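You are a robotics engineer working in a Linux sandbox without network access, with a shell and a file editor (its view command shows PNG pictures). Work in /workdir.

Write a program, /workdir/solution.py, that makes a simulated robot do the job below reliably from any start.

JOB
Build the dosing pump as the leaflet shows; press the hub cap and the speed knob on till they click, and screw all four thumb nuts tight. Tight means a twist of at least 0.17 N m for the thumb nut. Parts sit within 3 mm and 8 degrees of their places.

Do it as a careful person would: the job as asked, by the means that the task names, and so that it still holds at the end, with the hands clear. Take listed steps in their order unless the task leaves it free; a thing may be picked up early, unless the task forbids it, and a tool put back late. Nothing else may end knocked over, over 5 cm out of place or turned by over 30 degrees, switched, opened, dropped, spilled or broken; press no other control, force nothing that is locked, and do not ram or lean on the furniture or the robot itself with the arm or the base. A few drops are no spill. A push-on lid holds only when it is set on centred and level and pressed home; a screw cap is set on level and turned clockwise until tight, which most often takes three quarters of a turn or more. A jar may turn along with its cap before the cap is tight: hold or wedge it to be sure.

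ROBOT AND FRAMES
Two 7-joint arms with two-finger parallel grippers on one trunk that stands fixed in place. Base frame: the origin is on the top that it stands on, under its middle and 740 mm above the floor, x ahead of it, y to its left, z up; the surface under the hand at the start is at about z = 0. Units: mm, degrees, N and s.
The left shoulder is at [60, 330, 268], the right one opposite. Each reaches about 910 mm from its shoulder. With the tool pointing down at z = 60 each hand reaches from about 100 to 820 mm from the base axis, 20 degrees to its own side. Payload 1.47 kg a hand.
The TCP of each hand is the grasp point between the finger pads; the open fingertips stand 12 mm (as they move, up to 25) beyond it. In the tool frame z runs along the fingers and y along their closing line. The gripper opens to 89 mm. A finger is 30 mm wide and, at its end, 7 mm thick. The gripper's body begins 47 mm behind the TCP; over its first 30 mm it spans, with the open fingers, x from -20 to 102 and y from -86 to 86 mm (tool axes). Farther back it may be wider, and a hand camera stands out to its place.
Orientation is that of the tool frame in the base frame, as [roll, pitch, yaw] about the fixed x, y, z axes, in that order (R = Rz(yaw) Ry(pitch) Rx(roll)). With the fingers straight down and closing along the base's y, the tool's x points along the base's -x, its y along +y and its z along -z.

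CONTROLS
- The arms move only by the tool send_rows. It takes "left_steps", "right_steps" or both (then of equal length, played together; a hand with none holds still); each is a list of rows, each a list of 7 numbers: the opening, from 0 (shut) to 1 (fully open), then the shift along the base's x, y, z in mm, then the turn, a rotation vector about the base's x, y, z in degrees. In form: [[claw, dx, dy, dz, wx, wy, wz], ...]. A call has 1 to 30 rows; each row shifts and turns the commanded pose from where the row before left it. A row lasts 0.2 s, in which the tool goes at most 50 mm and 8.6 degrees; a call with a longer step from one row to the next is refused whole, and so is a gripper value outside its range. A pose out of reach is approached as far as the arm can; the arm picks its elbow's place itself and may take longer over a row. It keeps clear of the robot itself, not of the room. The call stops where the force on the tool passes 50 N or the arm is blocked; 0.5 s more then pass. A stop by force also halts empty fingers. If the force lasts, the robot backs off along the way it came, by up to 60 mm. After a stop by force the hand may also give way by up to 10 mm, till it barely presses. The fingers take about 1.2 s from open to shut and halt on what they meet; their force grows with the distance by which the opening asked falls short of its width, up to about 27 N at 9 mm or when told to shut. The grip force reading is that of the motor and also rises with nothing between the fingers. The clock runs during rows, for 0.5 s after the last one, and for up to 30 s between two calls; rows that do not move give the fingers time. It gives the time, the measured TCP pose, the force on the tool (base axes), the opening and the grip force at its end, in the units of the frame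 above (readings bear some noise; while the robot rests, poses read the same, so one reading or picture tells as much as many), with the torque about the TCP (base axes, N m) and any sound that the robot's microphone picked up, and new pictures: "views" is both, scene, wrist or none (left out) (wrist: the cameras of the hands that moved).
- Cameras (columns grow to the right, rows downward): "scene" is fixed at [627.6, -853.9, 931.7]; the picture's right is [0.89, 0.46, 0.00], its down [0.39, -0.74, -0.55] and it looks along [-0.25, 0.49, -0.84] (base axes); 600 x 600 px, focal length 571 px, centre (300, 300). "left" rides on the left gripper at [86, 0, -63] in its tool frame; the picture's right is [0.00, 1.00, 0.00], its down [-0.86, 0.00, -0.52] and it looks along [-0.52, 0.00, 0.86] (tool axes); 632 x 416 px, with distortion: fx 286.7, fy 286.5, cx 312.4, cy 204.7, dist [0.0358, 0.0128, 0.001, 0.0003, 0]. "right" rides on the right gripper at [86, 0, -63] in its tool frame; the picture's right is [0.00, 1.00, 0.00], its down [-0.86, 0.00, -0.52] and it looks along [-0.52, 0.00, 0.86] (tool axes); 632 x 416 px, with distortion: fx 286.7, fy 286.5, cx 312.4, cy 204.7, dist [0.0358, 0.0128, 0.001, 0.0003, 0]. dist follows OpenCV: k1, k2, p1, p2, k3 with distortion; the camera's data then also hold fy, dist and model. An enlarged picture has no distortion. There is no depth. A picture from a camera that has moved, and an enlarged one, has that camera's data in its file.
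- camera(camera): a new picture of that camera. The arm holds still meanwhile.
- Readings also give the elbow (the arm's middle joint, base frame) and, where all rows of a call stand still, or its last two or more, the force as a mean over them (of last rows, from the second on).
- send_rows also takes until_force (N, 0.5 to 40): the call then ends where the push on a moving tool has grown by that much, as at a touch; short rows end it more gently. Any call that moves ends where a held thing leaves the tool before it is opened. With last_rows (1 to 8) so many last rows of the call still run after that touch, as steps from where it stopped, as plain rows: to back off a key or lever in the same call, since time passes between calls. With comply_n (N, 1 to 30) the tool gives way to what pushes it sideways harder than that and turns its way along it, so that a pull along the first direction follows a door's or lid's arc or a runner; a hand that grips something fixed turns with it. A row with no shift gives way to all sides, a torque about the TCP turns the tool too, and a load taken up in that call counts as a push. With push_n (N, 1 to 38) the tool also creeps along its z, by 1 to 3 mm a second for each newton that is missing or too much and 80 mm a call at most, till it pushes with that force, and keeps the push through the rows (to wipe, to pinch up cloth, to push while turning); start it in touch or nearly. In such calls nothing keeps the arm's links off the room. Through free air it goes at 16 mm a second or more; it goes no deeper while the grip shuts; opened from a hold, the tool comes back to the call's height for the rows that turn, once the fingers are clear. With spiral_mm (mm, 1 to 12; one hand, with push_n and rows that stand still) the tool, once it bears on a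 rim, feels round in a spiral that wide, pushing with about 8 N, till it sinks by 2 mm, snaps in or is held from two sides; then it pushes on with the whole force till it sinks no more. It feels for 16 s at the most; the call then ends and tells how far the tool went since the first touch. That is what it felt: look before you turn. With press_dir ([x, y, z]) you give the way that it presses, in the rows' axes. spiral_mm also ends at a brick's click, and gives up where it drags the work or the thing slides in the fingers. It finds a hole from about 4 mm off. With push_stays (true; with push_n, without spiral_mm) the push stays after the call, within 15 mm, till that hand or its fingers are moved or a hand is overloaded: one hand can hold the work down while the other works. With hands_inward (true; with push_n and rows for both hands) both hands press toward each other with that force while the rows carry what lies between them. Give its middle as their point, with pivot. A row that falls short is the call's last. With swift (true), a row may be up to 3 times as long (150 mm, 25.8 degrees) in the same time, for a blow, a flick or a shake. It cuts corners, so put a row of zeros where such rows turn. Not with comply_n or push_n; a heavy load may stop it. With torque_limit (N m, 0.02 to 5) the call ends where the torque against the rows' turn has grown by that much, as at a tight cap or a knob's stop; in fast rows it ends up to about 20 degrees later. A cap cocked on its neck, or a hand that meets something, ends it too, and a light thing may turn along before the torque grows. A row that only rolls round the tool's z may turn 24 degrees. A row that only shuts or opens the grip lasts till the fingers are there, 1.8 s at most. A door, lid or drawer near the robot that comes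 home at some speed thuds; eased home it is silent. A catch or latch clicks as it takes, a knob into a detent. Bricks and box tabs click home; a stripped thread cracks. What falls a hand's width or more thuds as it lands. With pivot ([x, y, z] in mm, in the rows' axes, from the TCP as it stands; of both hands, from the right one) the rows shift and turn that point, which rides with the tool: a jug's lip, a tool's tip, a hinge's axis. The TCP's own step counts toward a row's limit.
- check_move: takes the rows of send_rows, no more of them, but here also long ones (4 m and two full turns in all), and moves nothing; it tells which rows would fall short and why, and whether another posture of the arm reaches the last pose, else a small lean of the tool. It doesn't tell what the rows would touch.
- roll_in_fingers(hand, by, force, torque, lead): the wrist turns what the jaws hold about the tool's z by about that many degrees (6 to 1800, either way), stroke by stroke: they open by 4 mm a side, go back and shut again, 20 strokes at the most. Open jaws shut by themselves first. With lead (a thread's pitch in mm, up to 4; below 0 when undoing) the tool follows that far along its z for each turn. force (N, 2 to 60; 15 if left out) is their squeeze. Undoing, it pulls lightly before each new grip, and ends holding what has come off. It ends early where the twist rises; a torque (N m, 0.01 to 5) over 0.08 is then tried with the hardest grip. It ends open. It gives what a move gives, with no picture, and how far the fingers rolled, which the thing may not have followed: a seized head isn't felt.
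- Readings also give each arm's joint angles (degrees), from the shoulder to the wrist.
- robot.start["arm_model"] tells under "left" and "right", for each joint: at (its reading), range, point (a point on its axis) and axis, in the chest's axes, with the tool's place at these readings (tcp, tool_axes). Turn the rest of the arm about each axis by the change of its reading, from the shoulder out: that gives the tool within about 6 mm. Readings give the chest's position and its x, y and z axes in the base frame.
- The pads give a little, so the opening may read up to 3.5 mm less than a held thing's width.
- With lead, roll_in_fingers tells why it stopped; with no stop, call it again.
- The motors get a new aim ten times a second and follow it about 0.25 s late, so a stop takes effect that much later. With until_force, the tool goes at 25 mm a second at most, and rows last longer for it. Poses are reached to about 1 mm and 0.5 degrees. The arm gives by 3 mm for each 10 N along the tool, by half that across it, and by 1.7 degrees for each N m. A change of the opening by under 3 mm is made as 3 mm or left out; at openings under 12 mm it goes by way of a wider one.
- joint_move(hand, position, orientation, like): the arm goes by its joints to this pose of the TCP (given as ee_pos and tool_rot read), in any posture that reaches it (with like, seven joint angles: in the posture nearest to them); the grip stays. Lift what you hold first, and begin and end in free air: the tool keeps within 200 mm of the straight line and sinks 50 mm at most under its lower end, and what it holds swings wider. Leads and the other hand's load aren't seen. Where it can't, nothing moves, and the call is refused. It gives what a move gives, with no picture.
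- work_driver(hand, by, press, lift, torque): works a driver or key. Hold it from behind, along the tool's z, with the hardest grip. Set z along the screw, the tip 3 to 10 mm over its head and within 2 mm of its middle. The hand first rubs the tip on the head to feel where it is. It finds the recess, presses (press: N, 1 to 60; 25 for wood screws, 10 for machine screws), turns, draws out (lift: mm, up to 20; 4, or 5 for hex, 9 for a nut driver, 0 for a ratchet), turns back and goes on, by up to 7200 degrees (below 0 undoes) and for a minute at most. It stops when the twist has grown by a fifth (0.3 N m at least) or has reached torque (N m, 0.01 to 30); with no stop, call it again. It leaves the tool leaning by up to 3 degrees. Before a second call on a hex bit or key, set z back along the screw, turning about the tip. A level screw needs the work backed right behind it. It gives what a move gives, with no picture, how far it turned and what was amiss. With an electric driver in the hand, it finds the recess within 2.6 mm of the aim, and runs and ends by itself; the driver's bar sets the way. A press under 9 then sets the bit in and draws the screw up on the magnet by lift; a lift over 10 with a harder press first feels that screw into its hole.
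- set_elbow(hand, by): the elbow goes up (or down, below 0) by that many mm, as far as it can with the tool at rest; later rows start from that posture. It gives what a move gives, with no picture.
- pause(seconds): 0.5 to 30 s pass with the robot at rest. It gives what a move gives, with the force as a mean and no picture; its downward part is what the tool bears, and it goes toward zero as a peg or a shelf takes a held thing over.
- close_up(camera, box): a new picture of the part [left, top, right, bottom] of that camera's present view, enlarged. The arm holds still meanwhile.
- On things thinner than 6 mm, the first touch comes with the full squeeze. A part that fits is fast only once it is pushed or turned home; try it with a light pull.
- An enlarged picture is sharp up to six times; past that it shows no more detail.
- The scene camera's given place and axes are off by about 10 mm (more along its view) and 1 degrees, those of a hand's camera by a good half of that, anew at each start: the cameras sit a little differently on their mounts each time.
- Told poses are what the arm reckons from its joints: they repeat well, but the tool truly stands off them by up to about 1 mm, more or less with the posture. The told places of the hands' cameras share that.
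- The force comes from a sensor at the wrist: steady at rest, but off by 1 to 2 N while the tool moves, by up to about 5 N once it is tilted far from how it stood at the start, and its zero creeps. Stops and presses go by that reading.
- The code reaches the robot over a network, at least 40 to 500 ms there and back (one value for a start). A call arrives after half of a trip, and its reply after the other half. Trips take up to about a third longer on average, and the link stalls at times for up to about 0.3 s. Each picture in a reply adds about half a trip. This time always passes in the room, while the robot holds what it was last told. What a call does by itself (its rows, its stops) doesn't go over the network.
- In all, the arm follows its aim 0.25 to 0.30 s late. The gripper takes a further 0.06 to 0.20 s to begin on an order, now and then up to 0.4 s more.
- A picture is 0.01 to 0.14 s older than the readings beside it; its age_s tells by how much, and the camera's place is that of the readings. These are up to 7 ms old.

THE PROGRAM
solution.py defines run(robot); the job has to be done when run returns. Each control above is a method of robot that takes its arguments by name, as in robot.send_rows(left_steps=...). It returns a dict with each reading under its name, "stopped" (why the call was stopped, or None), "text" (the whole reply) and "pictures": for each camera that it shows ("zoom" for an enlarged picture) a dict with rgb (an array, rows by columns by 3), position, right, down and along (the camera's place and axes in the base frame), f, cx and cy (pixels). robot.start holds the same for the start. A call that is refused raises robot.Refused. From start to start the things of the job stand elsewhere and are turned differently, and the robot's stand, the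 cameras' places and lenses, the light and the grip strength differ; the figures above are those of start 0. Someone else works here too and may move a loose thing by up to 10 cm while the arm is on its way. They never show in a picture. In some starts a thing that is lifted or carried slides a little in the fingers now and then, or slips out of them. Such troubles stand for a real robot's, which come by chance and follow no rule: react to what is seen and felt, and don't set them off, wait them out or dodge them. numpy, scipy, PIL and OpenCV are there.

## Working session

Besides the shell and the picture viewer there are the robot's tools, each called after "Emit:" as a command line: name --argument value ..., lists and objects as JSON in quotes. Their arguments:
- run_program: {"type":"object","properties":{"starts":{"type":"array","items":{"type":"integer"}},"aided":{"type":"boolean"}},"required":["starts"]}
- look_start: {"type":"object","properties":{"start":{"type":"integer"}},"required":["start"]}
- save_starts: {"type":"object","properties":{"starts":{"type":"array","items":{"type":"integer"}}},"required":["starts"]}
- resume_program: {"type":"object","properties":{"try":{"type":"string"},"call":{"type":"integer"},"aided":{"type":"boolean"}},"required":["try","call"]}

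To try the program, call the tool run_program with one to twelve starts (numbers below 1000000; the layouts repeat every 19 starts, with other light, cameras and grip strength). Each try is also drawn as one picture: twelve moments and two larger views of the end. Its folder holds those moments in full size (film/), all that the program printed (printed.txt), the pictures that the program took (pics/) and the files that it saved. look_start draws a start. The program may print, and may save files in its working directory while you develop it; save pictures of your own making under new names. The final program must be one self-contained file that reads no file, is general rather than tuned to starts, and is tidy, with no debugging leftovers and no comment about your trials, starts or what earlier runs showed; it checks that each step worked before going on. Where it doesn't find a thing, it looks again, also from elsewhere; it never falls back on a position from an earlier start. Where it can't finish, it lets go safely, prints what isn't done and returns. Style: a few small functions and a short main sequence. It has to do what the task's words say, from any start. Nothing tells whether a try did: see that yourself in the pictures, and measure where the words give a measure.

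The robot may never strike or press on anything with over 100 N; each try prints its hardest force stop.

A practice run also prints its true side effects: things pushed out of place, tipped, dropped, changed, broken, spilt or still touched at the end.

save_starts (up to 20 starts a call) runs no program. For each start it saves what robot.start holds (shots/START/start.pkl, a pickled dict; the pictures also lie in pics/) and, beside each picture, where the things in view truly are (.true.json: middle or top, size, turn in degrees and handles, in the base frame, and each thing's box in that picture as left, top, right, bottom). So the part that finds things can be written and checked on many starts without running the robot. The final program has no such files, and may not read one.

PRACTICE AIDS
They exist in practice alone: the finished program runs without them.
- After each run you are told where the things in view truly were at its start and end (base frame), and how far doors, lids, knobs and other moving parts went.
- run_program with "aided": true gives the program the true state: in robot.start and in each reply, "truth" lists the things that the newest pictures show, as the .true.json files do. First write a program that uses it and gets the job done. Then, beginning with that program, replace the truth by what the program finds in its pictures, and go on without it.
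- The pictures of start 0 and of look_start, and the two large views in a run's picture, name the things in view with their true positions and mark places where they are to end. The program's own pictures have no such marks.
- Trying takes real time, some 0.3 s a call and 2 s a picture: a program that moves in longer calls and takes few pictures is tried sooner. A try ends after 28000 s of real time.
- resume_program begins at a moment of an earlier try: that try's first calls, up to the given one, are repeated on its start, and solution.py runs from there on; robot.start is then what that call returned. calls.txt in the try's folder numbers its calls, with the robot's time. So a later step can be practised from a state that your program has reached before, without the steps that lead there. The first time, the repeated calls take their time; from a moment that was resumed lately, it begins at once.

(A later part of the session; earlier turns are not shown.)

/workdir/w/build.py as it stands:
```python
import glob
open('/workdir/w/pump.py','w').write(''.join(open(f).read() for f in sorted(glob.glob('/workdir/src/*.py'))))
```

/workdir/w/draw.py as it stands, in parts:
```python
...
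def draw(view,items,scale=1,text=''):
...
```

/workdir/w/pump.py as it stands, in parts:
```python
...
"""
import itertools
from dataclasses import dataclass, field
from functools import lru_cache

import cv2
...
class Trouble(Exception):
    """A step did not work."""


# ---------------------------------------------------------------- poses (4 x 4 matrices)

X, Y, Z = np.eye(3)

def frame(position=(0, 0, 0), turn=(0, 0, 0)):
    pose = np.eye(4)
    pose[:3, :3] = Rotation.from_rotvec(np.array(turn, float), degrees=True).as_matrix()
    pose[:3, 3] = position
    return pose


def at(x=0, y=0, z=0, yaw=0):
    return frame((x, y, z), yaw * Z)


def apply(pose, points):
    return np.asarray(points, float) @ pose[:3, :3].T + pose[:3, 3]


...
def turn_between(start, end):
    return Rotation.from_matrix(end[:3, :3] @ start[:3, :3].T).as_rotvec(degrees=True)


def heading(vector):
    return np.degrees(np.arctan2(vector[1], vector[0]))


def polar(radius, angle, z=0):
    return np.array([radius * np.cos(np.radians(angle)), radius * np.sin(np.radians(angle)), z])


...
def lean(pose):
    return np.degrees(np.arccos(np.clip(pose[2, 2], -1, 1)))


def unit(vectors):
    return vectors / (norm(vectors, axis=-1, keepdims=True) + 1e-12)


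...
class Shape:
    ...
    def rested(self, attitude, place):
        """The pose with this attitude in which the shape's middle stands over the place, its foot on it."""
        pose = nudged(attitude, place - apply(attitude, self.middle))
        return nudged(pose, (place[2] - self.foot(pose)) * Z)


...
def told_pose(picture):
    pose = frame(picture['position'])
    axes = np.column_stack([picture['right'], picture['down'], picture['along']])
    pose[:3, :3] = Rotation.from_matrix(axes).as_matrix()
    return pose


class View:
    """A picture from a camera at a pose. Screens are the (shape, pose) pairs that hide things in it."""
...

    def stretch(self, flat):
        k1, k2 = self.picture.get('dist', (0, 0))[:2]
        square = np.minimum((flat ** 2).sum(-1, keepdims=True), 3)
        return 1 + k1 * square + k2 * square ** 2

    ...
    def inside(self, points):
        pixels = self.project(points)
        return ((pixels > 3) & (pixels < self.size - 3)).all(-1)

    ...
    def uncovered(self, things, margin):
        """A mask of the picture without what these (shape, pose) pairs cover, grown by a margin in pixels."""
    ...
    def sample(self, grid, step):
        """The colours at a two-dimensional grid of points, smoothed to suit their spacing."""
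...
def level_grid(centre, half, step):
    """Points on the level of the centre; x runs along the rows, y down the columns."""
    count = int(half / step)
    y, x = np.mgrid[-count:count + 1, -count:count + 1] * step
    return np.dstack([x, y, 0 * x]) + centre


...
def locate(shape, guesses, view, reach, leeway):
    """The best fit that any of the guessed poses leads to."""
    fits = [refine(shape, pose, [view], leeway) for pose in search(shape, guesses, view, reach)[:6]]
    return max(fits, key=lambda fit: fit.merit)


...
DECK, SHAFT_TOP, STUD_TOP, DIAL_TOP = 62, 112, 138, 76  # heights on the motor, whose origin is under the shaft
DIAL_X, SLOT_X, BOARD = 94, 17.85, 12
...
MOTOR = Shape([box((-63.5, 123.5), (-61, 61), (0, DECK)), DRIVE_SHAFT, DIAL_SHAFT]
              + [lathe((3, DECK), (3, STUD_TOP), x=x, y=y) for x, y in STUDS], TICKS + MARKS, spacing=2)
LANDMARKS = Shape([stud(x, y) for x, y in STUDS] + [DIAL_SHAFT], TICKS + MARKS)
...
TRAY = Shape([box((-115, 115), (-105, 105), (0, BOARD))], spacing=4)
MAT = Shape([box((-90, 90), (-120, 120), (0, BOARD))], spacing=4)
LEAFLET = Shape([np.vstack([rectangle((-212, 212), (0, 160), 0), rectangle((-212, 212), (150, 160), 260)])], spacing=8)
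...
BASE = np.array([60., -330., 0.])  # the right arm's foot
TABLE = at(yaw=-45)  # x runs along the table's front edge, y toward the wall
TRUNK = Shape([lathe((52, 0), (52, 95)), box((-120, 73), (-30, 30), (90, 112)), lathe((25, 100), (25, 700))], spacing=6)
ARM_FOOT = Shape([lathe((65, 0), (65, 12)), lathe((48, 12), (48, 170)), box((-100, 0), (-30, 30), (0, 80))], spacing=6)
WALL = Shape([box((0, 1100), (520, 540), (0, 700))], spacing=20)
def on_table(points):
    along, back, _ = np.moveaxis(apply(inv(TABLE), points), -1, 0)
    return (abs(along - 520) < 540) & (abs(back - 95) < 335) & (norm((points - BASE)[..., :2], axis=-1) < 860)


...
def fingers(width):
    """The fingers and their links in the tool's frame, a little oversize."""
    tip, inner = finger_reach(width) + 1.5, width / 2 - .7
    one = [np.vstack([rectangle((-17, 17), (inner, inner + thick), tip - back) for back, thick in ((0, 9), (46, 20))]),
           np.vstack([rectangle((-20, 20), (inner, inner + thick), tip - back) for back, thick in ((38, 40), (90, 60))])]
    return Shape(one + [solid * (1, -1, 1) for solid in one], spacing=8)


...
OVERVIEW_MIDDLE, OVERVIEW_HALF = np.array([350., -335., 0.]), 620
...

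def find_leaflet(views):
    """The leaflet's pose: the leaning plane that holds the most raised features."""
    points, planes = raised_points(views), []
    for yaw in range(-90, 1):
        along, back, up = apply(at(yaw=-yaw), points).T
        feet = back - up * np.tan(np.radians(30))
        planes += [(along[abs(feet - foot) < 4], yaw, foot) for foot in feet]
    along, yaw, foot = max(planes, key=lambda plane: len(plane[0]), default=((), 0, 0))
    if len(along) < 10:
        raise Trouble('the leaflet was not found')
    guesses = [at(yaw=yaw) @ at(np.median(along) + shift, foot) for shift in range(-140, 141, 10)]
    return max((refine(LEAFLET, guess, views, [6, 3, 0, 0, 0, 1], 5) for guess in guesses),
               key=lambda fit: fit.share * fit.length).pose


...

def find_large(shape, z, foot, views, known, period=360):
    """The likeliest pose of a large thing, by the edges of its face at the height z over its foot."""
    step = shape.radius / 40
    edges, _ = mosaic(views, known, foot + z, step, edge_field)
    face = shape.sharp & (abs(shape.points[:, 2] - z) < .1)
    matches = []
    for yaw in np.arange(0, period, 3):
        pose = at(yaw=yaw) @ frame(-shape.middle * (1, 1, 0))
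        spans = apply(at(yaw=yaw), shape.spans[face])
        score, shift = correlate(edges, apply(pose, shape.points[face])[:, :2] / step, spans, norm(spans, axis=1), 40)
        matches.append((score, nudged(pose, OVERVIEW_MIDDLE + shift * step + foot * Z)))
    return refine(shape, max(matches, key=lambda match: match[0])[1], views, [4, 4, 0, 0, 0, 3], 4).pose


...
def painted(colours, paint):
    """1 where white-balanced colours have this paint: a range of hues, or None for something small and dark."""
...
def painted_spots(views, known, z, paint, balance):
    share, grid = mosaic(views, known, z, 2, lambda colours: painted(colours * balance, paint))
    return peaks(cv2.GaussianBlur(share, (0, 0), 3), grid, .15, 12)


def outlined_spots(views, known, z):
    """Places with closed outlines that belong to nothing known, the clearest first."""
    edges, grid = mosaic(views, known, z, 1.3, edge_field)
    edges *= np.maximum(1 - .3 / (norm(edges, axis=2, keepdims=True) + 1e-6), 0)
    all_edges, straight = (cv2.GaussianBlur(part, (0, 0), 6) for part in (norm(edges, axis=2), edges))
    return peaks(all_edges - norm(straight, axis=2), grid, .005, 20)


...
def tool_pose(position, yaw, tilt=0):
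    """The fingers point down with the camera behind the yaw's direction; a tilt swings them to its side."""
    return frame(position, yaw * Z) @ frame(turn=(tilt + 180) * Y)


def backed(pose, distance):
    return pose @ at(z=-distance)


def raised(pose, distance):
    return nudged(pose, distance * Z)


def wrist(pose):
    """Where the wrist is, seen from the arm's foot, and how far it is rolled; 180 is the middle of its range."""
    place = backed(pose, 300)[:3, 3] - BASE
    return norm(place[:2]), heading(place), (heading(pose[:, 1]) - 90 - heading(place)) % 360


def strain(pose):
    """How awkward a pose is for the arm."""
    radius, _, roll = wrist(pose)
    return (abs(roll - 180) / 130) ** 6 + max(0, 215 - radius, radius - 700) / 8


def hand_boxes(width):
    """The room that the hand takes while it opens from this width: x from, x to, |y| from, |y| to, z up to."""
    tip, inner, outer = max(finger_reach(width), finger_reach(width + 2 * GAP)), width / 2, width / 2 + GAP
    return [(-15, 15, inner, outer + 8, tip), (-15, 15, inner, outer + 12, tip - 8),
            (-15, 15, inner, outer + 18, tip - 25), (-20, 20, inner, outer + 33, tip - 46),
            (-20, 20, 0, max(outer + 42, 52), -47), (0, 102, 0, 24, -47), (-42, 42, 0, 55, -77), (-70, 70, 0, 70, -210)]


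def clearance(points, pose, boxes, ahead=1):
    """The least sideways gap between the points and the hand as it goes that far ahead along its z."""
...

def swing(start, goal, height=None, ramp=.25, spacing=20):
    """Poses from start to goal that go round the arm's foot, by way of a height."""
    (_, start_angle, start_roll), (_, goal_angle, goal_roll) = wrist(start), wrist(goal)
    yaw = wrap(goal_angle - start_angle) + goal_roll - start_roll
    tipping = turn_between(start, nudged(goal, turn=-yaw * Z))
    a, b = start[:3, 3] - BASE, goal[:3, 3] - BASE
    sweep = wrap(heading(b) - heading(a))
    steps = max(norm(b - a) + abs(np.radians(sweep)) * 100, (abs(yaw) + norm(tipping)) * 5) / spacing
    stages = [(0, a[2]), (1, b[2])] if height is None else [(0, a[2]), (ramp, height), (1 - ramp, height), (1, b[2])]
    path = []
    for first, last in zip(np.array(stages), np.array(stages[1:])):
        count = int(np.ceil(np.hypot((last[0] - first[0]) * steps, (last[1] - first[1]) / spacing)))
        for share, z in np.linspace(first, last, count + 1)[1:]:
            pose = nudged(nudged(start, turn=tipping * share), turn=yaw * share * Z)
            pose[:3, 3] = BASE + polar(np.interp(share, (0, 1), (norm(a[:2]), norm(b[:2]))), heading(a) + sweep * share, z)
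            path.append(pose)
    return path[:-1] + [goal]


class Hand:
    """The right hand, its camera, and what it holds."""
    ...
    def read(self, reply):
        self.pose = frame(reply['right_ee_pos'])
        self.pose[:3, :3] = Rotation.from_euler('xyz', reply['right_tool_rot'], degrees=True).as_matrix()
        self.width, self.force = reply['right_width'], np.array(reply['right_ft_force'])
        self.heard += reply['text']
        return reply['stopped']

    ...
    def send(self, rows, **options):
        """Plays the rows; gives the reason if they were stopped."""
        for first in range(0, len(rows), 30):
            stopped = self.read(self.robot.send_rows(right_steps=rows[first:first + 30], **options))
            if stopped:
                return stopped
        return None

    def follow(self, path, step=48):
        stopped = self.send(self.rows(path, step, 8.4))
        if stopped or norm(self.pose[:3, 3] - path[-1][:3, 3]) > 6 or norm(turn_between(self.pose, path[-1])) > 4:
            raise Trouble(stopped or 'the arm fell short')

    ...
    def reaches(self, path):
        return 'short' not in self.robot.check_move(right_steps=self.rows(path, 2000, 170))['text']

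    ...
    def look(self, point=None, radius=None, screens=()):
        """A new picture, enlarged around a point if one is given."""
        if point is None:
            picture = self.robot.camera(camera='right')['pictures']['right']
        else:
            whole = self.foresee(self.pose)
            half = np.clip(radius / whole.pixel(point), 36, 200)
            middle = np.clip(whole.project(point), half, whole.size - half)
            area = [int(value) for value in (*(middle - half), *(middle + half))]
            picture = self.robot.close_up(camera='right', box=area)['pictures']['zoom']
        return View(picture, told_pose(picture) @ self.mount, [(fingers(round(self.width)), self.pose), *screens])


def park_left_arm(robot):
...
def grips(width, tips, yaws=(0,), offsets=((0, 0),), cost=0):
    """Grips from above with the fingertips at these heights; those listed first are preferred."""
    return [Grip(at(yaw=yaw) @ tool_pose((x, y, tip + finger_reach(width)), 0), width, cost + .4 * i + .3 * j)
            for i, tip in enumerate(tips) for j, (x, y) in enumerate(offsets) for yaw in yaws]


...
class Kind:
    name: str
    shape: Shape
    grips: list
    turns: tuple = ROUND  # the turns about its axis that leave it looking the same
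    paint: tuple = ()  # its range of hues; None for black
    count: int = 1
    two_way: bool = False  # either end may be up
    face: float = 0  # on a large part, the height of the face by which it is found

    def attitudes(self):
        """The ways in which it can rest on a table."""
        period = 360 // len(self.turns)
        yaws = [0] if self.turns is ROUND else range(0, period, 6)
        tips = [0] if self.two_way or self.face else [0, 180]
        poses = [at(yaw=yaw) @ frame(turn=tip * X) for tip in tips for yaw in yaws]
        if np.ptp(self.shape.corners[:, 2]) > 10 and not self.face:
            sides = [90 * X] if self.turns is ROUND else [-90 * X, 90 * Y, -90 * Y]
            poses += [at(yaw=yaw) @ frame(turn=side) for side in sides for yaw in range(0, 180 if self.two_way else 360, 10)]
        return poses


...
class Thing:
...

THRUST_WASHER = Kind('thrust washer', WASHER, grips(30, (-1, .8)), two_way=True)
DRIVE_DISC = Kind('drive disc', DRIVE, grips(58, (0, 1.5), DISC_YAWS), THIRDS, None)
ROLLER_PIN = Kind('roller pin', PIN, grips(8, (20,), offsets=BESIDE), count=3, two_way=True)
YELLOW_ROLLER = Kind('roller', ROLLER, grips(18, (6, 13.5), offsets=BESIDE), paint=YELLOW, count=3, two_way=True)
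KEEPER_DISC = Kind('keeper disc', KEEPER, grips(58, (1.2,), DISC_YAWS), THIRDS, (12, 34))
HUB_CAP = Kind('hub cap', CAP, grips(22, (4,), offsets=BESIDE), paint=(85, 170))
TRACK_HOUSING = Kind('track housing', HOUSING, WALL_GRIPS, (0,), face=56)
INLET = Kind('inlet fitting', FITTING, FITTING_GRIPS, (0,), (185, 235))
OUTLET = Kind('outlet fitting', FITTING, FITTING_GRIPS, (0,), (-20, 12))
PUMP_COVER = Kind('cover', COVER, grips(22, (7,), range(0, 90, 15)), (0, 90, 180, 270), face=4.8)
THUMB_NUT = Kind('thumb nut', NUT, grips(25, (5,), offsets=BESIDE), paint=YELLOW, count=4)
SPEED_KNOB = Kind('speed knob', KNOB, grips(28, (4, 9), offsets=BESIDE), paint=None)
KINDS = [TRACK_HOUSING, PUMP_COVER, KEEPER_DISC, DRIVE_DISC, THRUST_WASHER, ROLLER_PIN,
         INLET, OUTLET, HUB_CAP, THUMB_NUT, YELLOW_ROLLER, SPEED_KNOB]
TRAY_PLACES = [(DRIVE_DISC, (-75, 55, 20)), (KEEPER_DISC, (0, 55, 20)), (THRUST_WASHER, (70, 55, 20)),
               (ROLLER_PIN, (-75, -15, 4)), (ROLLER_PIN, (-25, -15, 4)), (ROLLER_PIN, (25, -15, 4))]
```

```bash
cd /workdir; cat > src/g_bench.py <<'E'


# ---------------------------------------------------------------- the bench: what stands where, and moving among it

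class Bench:
    """The things on the table as far as they are known, and the hand that works among them."""

    def __init__(self, robot):
        self.hand = Hand(robot)
        self.room = [Thing(TRUNK, at()), Thing(ARM_FOOT, frame(BASE)), Thing(WALL, TABLE)]
        self.boards, self.loose = [], []
        self.pump = {}  # the motor, under None, and the part of each finished step
        self.held, self.hold = None, None  # the thing in the fingers and its pose in the tool's frame
        self.views, self.balance, self.level = [], np.ones(3), 0

    def screens(self, *without):
        things = self.room + self.boards + self.loose + list(self.pump.values())
        return [(thing.shape, thing.pose) for thing in things if thing not in without]

    def obstacles(self, *without):
        return np.vstack([apply(pose, skin) for shape, pose in self.screens(*without) for skin in shape.skins])

    def ground(self, point):
        """The level of the table, the board or the motor's deck under a point."""
        for thing, top in [(self.pump[None], DECK)] + [(board, BOARD) for board in self.boards]:
            local = apply(inv(thing.pose), point)[:2]
            if (local > thing.shape.corners.min(0)[:2]).all() and (local < thing.shape.corners.max(0)[:2]).all():
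                return self.level + top
        return self.level

    def look(self, shape, pose, margin, *without):
        """An enlarged view of a shape that is expected at this pose."""
        screens = self.screens(*without)
        if self.held and self.held not in without:
            screens.append((self.held.shape, self.hand.pose @ self.hold))
        return self.hand.look(apply(pose, shape.middle), shape.radius + margin, screens)

    def route(self, goal):
        """The lowest path to the goal that is free and in reach, or None."""
        start, points, boxes = self.hand.pose, self.obstacles(), hand_boxes(self.hand.width)
        if self.held:
            corners = apply(self.hold, self.held.shape.corners)
            boxes.append((corners[:, 0].min(), corners[:, 0].max(), 0, abs(corners[:, 1]).max(), corners[:, 2].max()))
        least = min(12, *(clearance(points, pose, boxes, 15) - 1 for pose in (start, goal)))
        lowest = max(start[2, 3], goal[2, 3], 70 + max(part[-1] for part in boxes))
        paths = (swing(start, goal, height, ramp) for height in np.arange(lowest, max(lowest, 380) + 1, 35) for ramp in (.25, 0))
        free = (path for path in paths if all(clearance(points, pose, boxes, 15) > least for pose in path))
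        return next((path for path in itertools.islice(free, 3) if self.hand.reaches(path)), None)

    def travel(self, goals):
        """Goes to the first of the goals to which there is a way."""
        path = next(filter(None, map(self.route, goals)), None)
        if not path:
            raise Trouble('there is no free way')
        self.hand.follow(path[::-2][::-1])

    def face(self, point, distance, roll=180, tilt=0):
        """Brings the camera to bear on a point, with a roll and a tilt as near to these as are free."""
        outward, points, boxes = heading(point - BASE), self.obstacles(), hand_boxes(self.hand.width)
        options = [(abs(r - roll) / 60 + abs(t - tilt) / 20 + extra / 40,
                    backed(tool_pose(point, outward + r, t), distance + extra))
                   for r in range(30, 331, 30) for t in (-20, 0, 20, 40) for extra in (0, 60, 120)]
        poses = (pose for _, pose in sorted(options, key=lambda option: option[0] + strain(option[1])))
        self.travel(itertools.islice((pose for pose in poses if clearance(points, pose, boxes, 20) > 15), 12))
E
cat > src/h_find.py <<'E'


# ---------------------------------------------------------------- taking stock

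OVERVIEW = [(-22, 640, 380, 180, 25), (-5, 640, 380, 180, 25), (-20, 430, 430, 180, 25), (10, 400, 430, 180, 20),
            (45, 380, 400, 180, 20), (70, 400, 380, 180, 20), (85, 260, 380, 150, 10)]
SLIDE = [2, 2, 0, 0, 0, 3]  # leeway of a thing that rests on a known level


def overview(bench, veer=0):
    """Pictures of the whole table; the camera's places are given by their bearing, radius and height."""
    hand, bench.views = bench.hand, []
    for bearing, radius, z, roll, tilt in OVERVIEW:
        pose = tool_pose(BASE + polar(radius, bearing, z), bearing + roll + veer, tilt)
        bench.travel([pose @ frame(-hand.camera[:3, 3])])
        bench.views.append(hand.look())


def white_balance(views):
    grid = level_grid(OVERVIEW_MIDDLE, OVERVIEW_HALF, 20)
    grey = np.median(np.vstack([view.sample(grid, 2)[on_table(grid) & view.inside(grid)] for view in views]), axis=0)
    return grey.mean() / grey


def calibrate(bench):
    """Finds how the camera sits on the hand, and where the motor stands, from several sides of the motor."""
    hand, motor, views = bench.hand, bench.pump[None], []
    for roll, tilt in ((90, 0), (120, 40), (180, -20), (240, 20), (300, 0)):
        bench.face(apply(motor.pose, LANDMARKS.middle), 170, roll, tilt)
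        views.append(bench.look(LANDMARKS, motor.pose, 25, motor))
    marks = LANDMARKS.points[::len(LANDMARKS.points) // 30]
    for reach, leeway in ((25, [3, 3, 5, 1, 1, 1.5]), (3, [1, 1, 2, .5, .5, .5])):
        fits = [locate(LANDMARKS, [motor.pose], view, reach, leeway) for view in views]
        seen = [unit(apply(inv(view.pose) @ fit.pose, marks)) for view, fit in zip(views, fits)]

        def misfit(guess):
            mount, points = frame(guess[:3], guess[3:6]), apply(at(*guess[6:]), marks)
            errors = [(unit(apply(inv(told_pose(view.picture) @ mount), points)) - rays) * 250 * fit.share
                      for view, rays, fit in zip(views, seen, fits)]
            return np.r_[np.ravel(errors), guess[:6] * (.1, .1, .1, 1, 1, 1), guess[8] * .3]

        guess = least_squares(misfit, [0] * 6 + [*motor.pose[:3, 3], heading(motor.pose[:, 0])], loss='soft_l1', f_scale=.3).x
        hand.mount, motor.pose, bench.level = frame(guess[:3], guess[3:6]), at(*guess[6:]), guess[8]
        views, bench.views = ([view.remounted(hand.mount) for view in group] for group in (views, bench.views))
    if np.median([fit.share for fit in fits]) < .4:
        raise Trouble('the motor was not recognised')


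def survey(bench, veer):
    """Finds the leaflet, the motor and the two boards on which parts are laid out."""
    bench.room, bench.pump = bench.room[:3], {}
    overview(bench, veer)
    bench.balance = white_balance(bench.views)
    bench.room.append(Thing(LEAFLET, find_leaflet(bench.views)))
    bench.pump[None] = Thing(MOTOR, find_large(MOTOR, DECK, 0, bench.views, bench.screens()))
    calibrate(bench)
    find(bench, TRACK_HOUSING)
    for board in (TRAY, MAT):
        bench.boards.append(Thing(board, find_large(board, BOARD, bench.level, bench.views, bench.screens(), 180)))


def spots(bench, kind):
    """Places where the latest wide pictures suggest that a thing of this kind has its foot."""
    views, level = bench.views, bench.level
    if kind.face:
        for foot in (kind.stand, 0, BOARD):
            known = bench.screens(*bench.boards)
            yield find_large(kind.shape, kind.face, level + foot, views, known, 360 // len(kind.turns))[:3, 3]
        return
    tray = bench.boards[0].pose
    for pose in sorted((tray, tray @ at(yaw=180)), key=lambda pose: -pose[:, 1] @ TABLE[:, 1]):
        places = [apply(pose, (x, y, kind.stand)) for x, y in kind.tray_places]
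        yield from (place for place in places if any(view.inside(place) for view in views))
    if kind.paint != ():
        for spot in painted_spots(views, bench.screens(*bench.boards), level + 12, kind.paint, bench.balance):
            yield np.append(spot[:2], bench.ground(spot))
    for spot in outlined_spots(views, bench.screens(*bench.boards), level + 10):
        yield np.append(spot[:2], bench.ground(spot))


def has_paint(bench, view, kind, pose):
    """Whether the view shows the kind's colour where it would be at this pose."""
    if kind.face or kind.paint is None:
        return True
    body = view.uncovered([(kind.shape, pose)], 0) < view.uncovered([], 0)
    colours = (view.picture['rgb'][body] * bench.balance)[None]
    return painted(colours, kind.paint).mean() > .4 if kind.paint else painted(colours, (-181, 181)).mean() < .3


def recognise(bench, view, kind, spot):
    """The best fit of this kind near the spot, resting in any way on the spot's level or on the ground."""
    fits = []
    for level in {round(spot[2], 1), round(bench.ground(spot), 1)}:
        guesses = [kind.shape.rested(attitude, np.append(spot[:2], level)) for attitude in kind.attitudes()]
        fits.append(locate(kind.shape, guesses, view, 22, SLIDE))
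    return max(fits, key=lambda fit: fit.merit)


def examine(bench, kind, spot):
    """Takes a close look at a spot; notes and gives the thing there if it is of this kind or of a like one."""
    middle = spot + kind.shape.middle[2] * Z
    bench.face(middle, 100 + kind.shape.radius)
    view = bench.hand.look(middle, kind.shape.radius + 22, bench.screens(*bench.boards))
    rivals = [other for other in KINDS if other is kind or kind.paint and other.paint == kind.paint]
    fit, kind = max(((recognise(bench, view, rival, spot), rival) for rival in rivals), key=lambda pair: pair[0].merit)
    if fit.share > .45 and has_paint(bench, view, kind, fit.pose):
        bench.loose.append(Thing(kind.shape, fit.pose, kind))
        return bench.loose[-1]
    return None


def find(bench, kind, near=None):
    """Finds one more loose thing of a kind: around a place if one is given, then on the whole table."""
    if near is not None:
        bench.views = []
        for roll in (150, 210):
            bench.face(near, 240, roll, 20)
            bench.views.append(bench.hand.look())
    for veer in (None, 15, -15):
        if veer:
            overview(bench, veer)
        for spot in spots(bench, kind):
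            if all(norm((thing.middle - spot)[:2]) > 20 for thing in bench.loose):
                with suppress(OutOfReach):
                    thing = examine(bench, kind, spot)
                    if thing and thing.kind is kind:
                        return thing
    raise Trouble(f'the {kind.name} was not found')


def take_stock(bench):
    for veer in (0, 15, -15):
        try:
            survey(bench, veer)
            break
        except Trouble as trouble:
            print(f'Looking again, since {trouble}.')
    else:
        raise Trouble('the table could not be made out')
    for kind in KINDS:
        while sum(thing.kind is kind for thing in bench.loose) < kind.count:
            find(bench, kind)
E
python3 - <<'E'
import re
def sub(f,a,b,n=1):
    s=open(f).read(); assert a in s,(f,a); open(f,'w').write(s.replace(a,b) if n==0 else s.replace(a,b,n))
sub('src/a_geometry.py','import itertools\nfrom dataclasses import dataclass, field\n','import itertools\nfrom contextlib import suppress\nfrom dataclasses import dataclass\n')
sub('src/a_geometry.py','''    """A step did not work."""
''','''    """A step did not work."""


class OutOfReach(Trouble):
    """The hand has no free way to where it should go."""
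''')
sub('src/g_bench.py',"raise Trouble('there is no free way')","raise OutOfReach('there is no free way')")
sub('src/b_vision.py','''    def stretch(self, flat):''','''    def remounted(self, mount):
        return View(self.picture, told_pose(self.picture) @ mount, self.screens)

    def stretch(self, flat):''')
sub('src/e_hand.py','''def swing(start, goal, height=None, ramp=.25, spacing=20):''','''def swing(start, goal, height, ramp=.25, spacing=22):''')
sub('src/e_hand.py','''[(0, a[2]), (1, b[2])] if height is None else ''','')
sub('src/e_hand.py','''        return 'short' not in self.robot.check_move(right_steps=self.rows(path, 2000, 170))['text']''','''        rows = self.rows(path[::-1 - len(path) // 25][::-1], 2000, 170)
        return 'short' not in self.robot.check_move(right_steps=rows)['text']''')
sub('src/f_kinds.py','''    face: float = 0  # on a large part, the height of the face by which it is found
''','''    face: float = 0  # on a large part, the height of the face by which it is found
    stand: float = 0  # the height of its foot where it is laid out
    tray_places: tuple = ()
''')
s=open('src/f_kinds.py').read()
s=s[:s.index('TRAY_PLACES')]
s=s.replace("grips(30, (-1, .8)), two_way=True)","grips(30, (-1, .8)), two_way=True, stand=20, tray_places=[(70, 55)])")
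s=s.replace("THIRDS, None)","THIRDS, None, stand=20, tray_places=[(-75, 55)])")
s=s.replace("count=3, two_way=True)\nYELLOW_R","count=3, two_way=True,\n                  stand=4, tray_places=[(-75, -15), (-25, -15), (25, -15)])\nYELLOW_R")
s=s.replace("THIRDS, (12, 34))","THIRDS, (8, 34), stand=20, tray_places=[(0, 55)])")
s=s.replace("face=4.8)","face=4.8, stand=20)")
s=s.replace("KINDS = [TRACK_HOUSING, PUMP_COVER, KEEPER_DISC, DRIVE_DISC, THRUST_WASHER, ROLLER_PIN,\n         INLET, OUTLET, HUB_CAP, THUMB_NUT, YELLOW_ROLLER, SPEED_KNOB]","KINDS = [TRACK_HOUSING, PUMP_COVER, KEEPER_DISC, DRIVE_DISC, THRUST_WASHER, ROLLER_PIN,\n         HUB_CAP, THUMB_NUT, YELLOW_ROLLER, INLET, OUTLET, SPEED_KNOB]")
open('src/f_kinds.py','w').write(s)
E
cat > w/dev.py <<'E'
"""Development wrapper: logs, annotated pictures, checkpoints."""
import sys,os,time,pickle,traceback,importlib
sys.path.insert(0,'/workdir/w')
import numpy as np,cv2
import pump as P
from draw import draw
np.set_printoptions(suppress=True,precision=2,linewidth=220)
NAMES={id(v):k for k,v in vars(P).items() if isinstance(v,(P.Shape,P.Kind))}
GLOB={k:v for k,v in vars(P).items() if isinstance(v,(P.Shape,P.Kind))}
for i,st in enumerate(getattr(P,'STEPS',[])):
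    GLOB[f'step{i}']=st; NAMES[id(st)]=f'step{i}'
    if id(st.guide) not in NAMES: GLOB[f'guide{i}']=st.guide; NAMES[id(st.guide)]=f'guide{i}'
for w in range(0,91): GLOB[f'fingers{w}']=None
class S: calls=0; t0=time.time(); robot=None; n=0; depth=0; truth=None; simt=0; fing={}
def log(*a): print(f'[{S.calls:4d} {S.simt:5.0f}s {time.time()-S.t0:4.0f}r]',*a,file=S.out,flush=True)
def ps(p):
    return f'({p[0,3]:.1f},{p[1,3]:.1f},{p[2,3]:.1f} y{P.heading(p[:,0]):.1f} l{P.lean(p):.1f})'
def ts(p):
    r,h,roll=P.wrist(p); tilt=np.degrees(np.arctan2(p[2,0],-p[2,2]))
    return f'({p[0,3]:.1f},{p[1,3]:.1f},{p[2,3]:.1f} roll{roll:.0f} tilt{tilt:.1f} wr{r:.0f})'
class Spy:
    def __init__(s,r): s._r=r; s.start=r.start; s.Refused=r.Refused
    def __getattr__(s,n):
        f=getattr(s._r,n)
        def g(**k):
            S.calls+=1
            try: r=f(**k)
            except Exception as e: log('REFUSED',n,e); raise
            S.simt=r.get('time',S.simt)
            if r.get('truth'): S.truth=r['truth']
            opts={a:b for a,b in k.items() if not a.endswith('_steps')}
            if n=='check_move':
                if 'short' in r['text']: log('  check:',r['text'][:170].replace('\n',' '))
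            elif n not in('camera','close_up'):
                known=('time','left_','right_','chest')
                extra=' | '.join(l for l in r['text'].split('\n') if l.strip() and not l.strip().startswith(known))
                rows=k.get('right_steps',[])
                if opts or r['stopped'] or extra not in getattr(S,'plain',()) or S.verbose:
                    log(f'  {n} n={len(rows)}',opts,np.array(r['right_ee_pos']),'w',r['right_width'],'F',np.array(r['right_ft_force']),'T',np.array(r['right_wrist_torque']),extra[:400])
                if not opts and not r['stopped'] and not hasattr(S,'plain'): S.plain=(extra,'')
            return r
        return g
def wrap(owner,name,after=None,before=None):
    f=getattr(owner,name,None)
    if f is None: return
    def g(*a,**k):
        if before: before(*a,**k)
        S.depth+=name in('refine','locate')
        try: r=f(*a,**k)
        finally: S.depth-=name in('refine','locate')
        if after: after(r,*a,**k)
        return r
    setattr(owner,name,g)
def save_fit(shape,start,fit,view):
    S.n+=1; nm=NAMES.get(id(shape),'?')
    d=P.apply(fit.pose,shape.middle)-P.apply(start,shape.middle)
    log(f'  fit#{S.n} {nm} {ps(fit.pose)} d={d} t={P.turn_between(start,fit.pose)} share={fit.share:.2f} len={fit.length:.0f}')
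    if S.pics:
        cv2.imwrite(f'fit{S.n:03d}.jpg',draw(view,[(shape,fit.pose)],1,f'{S.n} {nm} {fit.share:.2f}'))
def on_refine(fit,shape,pose,views,*a,**k):
    if S.depth==0 and len(views)==1: save_fit(shape,pose,fit,views[0])
def on_locate(fit,shape,guesses,view,*a,**k):
    if S.depth==0: save_fit(shape,guesses[0],fit,view)
class Pk(pickle.Pickler):
    def persistent_id(s,o):
        if isinstance(o,Spy): return 'robot'
        if id(o) in NAMES: return NAMES[id(o)]
        if id(o) in S.fing: return S.fing[id(o)]
class Un(pickle.Unpickler):
    def persistent_load(s,i): return S.robot if i=='robot' else P.fingers(int(i[7:])) if i.startswith('fingers') else GLOB[i]
def dump(o,f):
    P.View.__getstate__=lambda v:{**v.__dict__,'blurred':{}}
    Pk(open(f,'wb')).dump(o)
def load(f): return Un(open(f,'rb')).load()
def checkpoint(bench,name):
    views=bench.views
    if name!='stock': bench.views=[]
    dump((bench,S.calls,S.n),f'cp_{name}.pkl'); bench.views=views; log('CHECKPOINT',name,'call',S.calls)
def setup(robot,verbose=False,pics=True,keep=True):
    S.out=open('log.txt','w'); S.real=sys.stdout; sys.stdout=S.out; S.robot=Spy(robot); S.verbose=verbose; S.pics=pics; S.t0=time.time()
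    wrap(P,'refine',on_refine); wrap(P,'locate',on_locate)
    wrap(P,'fingers',lambda r,w:S.fing.__setitem__(id(r),f'fingers{w}'))
    def on_look(v,*a,**k):
        if keep: dump((v,a[0].pose,a[0].width),f'view{S.calls:04d}.pkl')
    wrap(P.Hand,'look',on_look)
    wrap(P.Bench,'travel',lambda r,b,g:log('  travel ->',ts(b.hand.pose)))
    wrap(P,'examine',lambda r,b,k,s:log('examine',k.name,s,'->',r and (r.kind.name,r.middle,ps(r.pose))))
    wrap(P,'calibrate',lambda r,b:log('calibrated',b.hand.mount[:3,3],P.turn_between(np.eye(4),b.hand.mount),'motor',ps(b.pump[None].pose),'centre',P.apply(b.pump[None].pose,(30,0,69))))
    wrap(P,'find_large',lambda r,sh,*a,**k:log('large',NAMES[id(sh)],ps(r)))
    wrap(P,'find_leaflet',lambda r,*a:log('leaflet',ps(r)))
    return S.robot
def guarded(f):
    try: f()
    except BaseException: traceback.print_exc(file=S.out); log('CRASH'); print('CRASH',traceback.format_exc()[-400:],file=S.real)
    log('END'); sys.stdout=S.real
E
cat > solution.py <<'E'
import sys; sys.path.insert(0,'/workdir/w')
from dev import *
def run(robot):
    robot=setup(robot)
    def main():
        b=P.Bench(robot); P.park_left_arm(robot); b.hand.follow([P.raised(b.hand.pose,max(0,380-b.hand.pose[2,3]))])
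        P.take_stock(b); checkpoint(b,'stock')
    guarded(main)
E
python3 w/build.py; python3 -c "
import sys,time; sys.path.insert(0,'w'); t=time.time(); import dev; print(time.time()-t)
P=dev.P; print({k:sum(map(len,v.skins)) for k,v in dev.GLOB.items() if isinstance(v,P.Shape)})"
```

```text
1.3775255680084229
{'MOTOR': 10075, 'LANDMARKS': 271, 'DIAL': 42, 'SHAFT': 215, 'STUD': 57, 'WASHER': 260, 'DRIVE': 930, 'KEEPER': 936, 'PIN': 130, 'ROLLER': 210, 'CAP': 222, 'HOUSING': 5321, 'FITTING': 590, 'COVER': 3170, 'NUT': 318, 'KNOB': 390, 'TRAY': 3320, 'MAT': 2838, 'LEAFLET': 2513, 'TRUNK': 2330, 'ARM_FOOT': 1949, 'WALL': 928}
```

```bash
cd /workdir; sed -i 's/    bench.room, bench.pump = bench.room\[:3\], {}/    bench.room, bench.boards, bench.loose, bench.pump = bench.room[:3], [], [], {}/' src/h_find.py; python3 w/build.py
```

```text
(no output)
```

Emit:
run_program --starts '[0,11,12,18]'

```text
start 0: the program ran to its end; ended at 175 s after 113 calls; force stops 0; side effects: none; picture: runs/011_start0/film.png
truly, at the start (base frame, mm): pump motor middle [307.0, -331.0, 69.0], turned -59.0 degrees; thrust washer middle [318.0, -79.0, 22.0], turned -48.0 degrees; drive disc middle [221.0, 29.0, 25.0], turned -48.0 degrees; roller pin middle [169.0, -18.0, 22.0], turned -48.0 degrees; roller middle [297.0, 39.0, 10.0], turned -30.0 degrees; roller pin middle [202.0, -55.0, 22.0], turned -48.0 degrees; roller middle [409.0, -272.0, 10.0], turned 71.0 degrees; roller pin middle [235.0, -92.0, 22.0], turned -48.0 degrees; roller middle [417.0, -180.0, 10.0], turned -148.0 degrees; keeper disc middle [271.0, -27.0, 24.0], turned -48.0 degrees; track housing middle [534.0, -311.0, 28.0], turned -115.0 degrees; inlet fitting middle [509.0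, -541.0, 15.0], turned -129.0 degrees; outlet fitting middle [733.0, -569.0, 15.0], turned 27.0 degrees; pump cover middle [666.0, -399.0, 30.0], turned -41.0 degrees; speed knob middle [456.0, -390.0, 9.0], turned 128.0 degrees; thumb nut middle [783.0, -539.0, 8.0], turned -49.0 degrees
truly, at the end (base frame, mm): pump motor middle [307.0, -331.0, 69.0], turned -59.0 degrees; thrust washer middle [318.0, -79.0, 22.0], turned -48.0 degrees; drive disc middle [221.0, 29.0, 25.0], turned -48.0 degrees; roller middle [297.0, 39.0, 10.0], turned -30.0 degrees; roller middle [409.0, -272.0, 10.0], turned 71.0 degrees; roller middle [417.0, -180.0, 10.0], turned -148.0 degrees; keeper disc middle [271.0, -27.0, 24.0], turned -48.0 degrees; track housing middle [534.0, -311.0, 28.0], turned -115.0 degrees; inlet fitting middle [509.0, -541.0, 15.0], turned -129.0 degrees; outlet fitting middle [733.0, -569.0, 15.0], turned 27.0 degrees; pump cover middle [666.0, -399.0, 30.0], turned -41.0 degrees; hub cap middle [145.0, -267.0, 7.0], turned 65.0 degrees; speed knob middle [456.0, -390.0, 9.0], turned 128.0 degrees; thumb nut middle [783.0, -539.0, 8.0], turned -49.0 degrees; thumb nut middle [721.0, -302.0, 8.0], turned 100.0 degrees; thumb nut middle [385.0, -474.0, 8.0], turned 130.0 degrees

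start 11: the program ran to its end; ended at 498 s after 278 calls; force stops 0; side effects: none; picture: runs/011_start11/film.png
truly, at the start (base frame, mm): pump motor middle [332.0, -304.0, 69.0], turned -45.0 degrees; thrust washer middle [269.0, -105.0, 22.0], turned -44.0 degrees; drive disc middle [164.0, -6.0, 25.0], turned -44.0 degrees; roller pin middle [116.0, -56.0, 22.0], turned -44.0 degrees; roller pin middle [152.0, -91.0, 22.0], turned -44.0 degrees; roller middle [114.0, 43.0, 10.0], turned 38.0 degrees; roller pin middle [188.0, -125.0, 22.0], turned -44.0 degrees; keeper disc middle [219.0, -57.0, 24.0], turned -44.0 degrees; track housing middle [505.0, -407.0, 28.0], turned -32.0 degrees; inlet fitting middle [420.0, -535.0, 15.0], turned -149.0 degrees; outlet fitting middle [563.0, -669.0, 11.0], turned -116.0 degrees; pump cover middle [651.0, -491.0, 30.0], turned -41.0 degrees; hub cap middle [425.0, -253.0, 7.0], turned 74.0 degrees; speed knob middle [273.0, -380.0, 9.0], turned 74.0 degrees; thumb nut middle [686.0, -353.0, 8.0], turned -112.0 degrees; thumb nut middle [538.0, -560.0, 20.0], turned 9.0 degrees
truly, at the end (base frame, mm): pump motor middle [332.0, -304.0, 69.0], turned -45.0 degrees; thrust washer middle [269.0, -105.0, 22.0], turned -44.0 degrees; drive disc middle [164.0, -6.0, 25.0], turned -44.0 degrees; roller pin middle [116.0, -56.0, 22.0], turned -44.0 degrees; roller middle [103.0, -209.0, 10.0], turned -121.0 degrees; roller pin middle [152.0, -91.0, 22.0], turned -44.0 degrees; roller middle [114.0, 43.0, 10.0], turned 38.0 degrees; roller pin middle [188.0, -125.0, 22.0], turned -44.0 degrees; roller middle [199.0, -340.0, 10.0], turned 144.0 degrees; keeper disc middle [219.0, -57.0, 24.0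], turned -44.0 degrees; track housing middle [505.0, -407.0, 28.0], turned -32.0 degrees; inlet fitting middle [420.0, -535.0, 15.0], turned -149.0 degrees; outlet fitting middle [563.0, -669.0, 11.0], turned -116.0 degrees; pump cover middle [651.0, -491.0, 30.0], turned -41.0 degrees; hub cap middle [425.0, -253.0, 7.0], turned 74.0 degrees; speed knob middle [273.0, -380.0, 9.0], turned 74.0 degrees
CRASH    ~~~~~~~~^^^^^^^^^^^^^
  File "/workdir/w/pump.py", line 847, in overview
    bench.travel([pose @ frame(-hand.camera[:3, 3])])
    ~~~~~~~~~~~~^^^^^^^^^^^^^^^^^^^^^^^^^^^^^^^^^^^^^
  File "/workdir/w/dev.py", line 49, in g
    try: r=f(*a,**k)
           ~^^^^^^^^
  File "/workdir/w/pump.py", line 822, in travel
    raise OutOfReach('there is no free way')
pump.OutOfReach: there is no free way

start 12: the program ran to its end; ended at 179 s after 113 calls; force stops 0; side effects: none; picture: runs/011_start12/film.png
truly, at the start (base frame, mm): pump motor middle [280.0, -359.0, 69.0], turned 128.0 degrees; thrust washer middle [270.0, -124.0, 22.0], turned -46.0 degrees; drive disc middle [170.0, -19.0, 25.0], turned -46.0 degrees; roller pin middle [119.0, -67.0, 22.0], turned -46.0 degrees; roller middle [110.0, 48.0, 10.0], turned 27.0 degrees; roller pin middle [154.0, -104.0, 22.0], turned -46.0 degrees; roller pin middle [188.0, -140.0, 22.0], turned -46.0 degrees; roller middle [49.0, -206.0, 10.0], turned -110.0 degrees; keeper disc middle [221.0, -73.0, 24.0], turned -46.0 degrees; track housing middle [447.0, -441.0, 28.0], turned -46.0 degrees; inlet fitting middle [771.0, -519.0, 9.0], turned -130.0 degrees; outlet fitting middle [511.0, -634.0, 15.0], turned 105.0 degrees; pump cover middle [668.0, -413.0, 30.0], turned -42.0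 degrees; hub cap middle [533.0, -404.0, 7.0], turned 174.0 degrees; speed knob middle [418.0, -159.0, 9.0], turned 172.0 degrees; thumb nut middle [620.0, -490.0, 20.0], turned -46.0 degrees
truly, at the end (base frame, mm): pump motor middle [280.0, -359.0, 69.0], turned 128.0 degrees; thrust washer middle [270.0, -124.0, 22.0], turned -46.0 degrees; drive disc middle [170.0, -19.0, 25.0], turned -46.0 degrees; roller pin middle [119.0, -67.0, 22.0], turned -46.0 degrees; roller middle [110.0, 48.0, 10.0], turned 27.0 degrees; roller pin middle [154.0, -104.0, 22.0], turned -46.0 degrees; roller middle [79.0, -9.0, 9.0], turned 45.0 degrees; roller pin middle [188.0, -140.0, 22.0], turned -46.0 degrees; roller middle [49.0, -206.0, 10.0], turned -110.0 degrees; keeper disc middle [221.0, -73.0, 24.0], turned -46.0 degrees; track housing middle [447.0, -441.0, 28.0], turned -46.0 degrees; inlet fitting middle [771.0, -519.0, 9.0], turned -130.0 degrees; outlet fitting middle [511.0, -634.0, 15.0], turned 105.0 degrees; pump cover middle [668.0, -413.0, 30.0], turned -42.0 degrees; hub cap middle [533.0, -404.0, 7.0], turned 174.0 degrees; speed knob middle [418.0, -159.0, 9.0], turned 172.0 degrees

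start 18: the program ran to its end; ended at 154 s after 113 calls; force stops 0; side effects: none; picture: runs/011_start18/film.png
truly, at the start (base frame, mm): pump motor middle [337.0, -289.0, 69.0], turned 15.0 degrees; thrust washer middle [226.0, -132.0, 22.0], turned -44.0 degrees; drive disc middle [122.0, -31.0, 25.0], turned -44.0 degrees; roller pin middle [73.0, -82.0, 22.0], turned -44.0 degrees; roller middle [358.0, -86.0, 10.0], turned 58.0 degrees; roller pin middle [109.0, -116.0, 22.0], turned -44.0 degrees; roller middle [217.0, -380.0, 10.0], turned -58.0 degrees; roller pin middle [145.0, -151.0, 22.0], turned -44.0 degrees; roller middle [290.0, -94.0, 9.0], turned 124.0 degrees; keeper disc middle [176.0, -83.0, 24.0], turned -44.0 degrees; track housing middle [413.0, -460.0, 28.0], turned -52.0 degrees; inlet fitting middle [678.0, -615.0, 15.0], turned 173.0 degrees; outlet fitting middle [514.0, -674.0, 15.0], turned -110.0 degrees; pump cover middle [628.0, -463.0, 30.0], turned -46.0 degrees; speed knob middle [291.0, 13.0, 9.0], turned -109.0 degrees; thumb nut middle [563.0, -536.0, 20.0], turned -155.0 degrees
truly, at the end (base frame, mm): pump motor middle [337.0, -289.0, 69.0], turned 15.0 degrees; thrust washer middle [226.0, -132.0, 22.0], turned -44.0 degrees; drive disc middle [122.0, -31.0, 25.0], turned -44.0 degrees; roller pin middle [73.0, -82.0, 22.0], turned -44.0 degrees; roller middle [358.0, -86.0, 10.0], turned 58.0 degrees; roller pin middle [109.0, -116.0, 22.0], turned -44.0 degrees; roller middle [217.0, -380.0, 10.0], turned -58.0 degrees; roller pin middle [145.0, -151.0, 22.0], turned -44.0 degrees; roller middle [290.0, -94.0, 9.0], turned 124.0 degrees; keeper disc middle [176.0, -83.0, 24.0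], turned -44.0 degrees; track housing middle [413.0, -460.0, 28.0], turned -52.0 degrees; inlet fitting middle [678.0, -615.0, 15.0], turned 173.0 degrees; outlet fitting middle [514.0, -674.0, 15.0], turned -110.0 degrees; pump cover middle [628.0, -463.0, 30.0], turned -46.0 degrees; hub cap middle [34.0, -217.0, 7.0], turned -177.0 degrees; speed knob middle [291.0, 13.0, 9.0], turned -109.0 degrees
```

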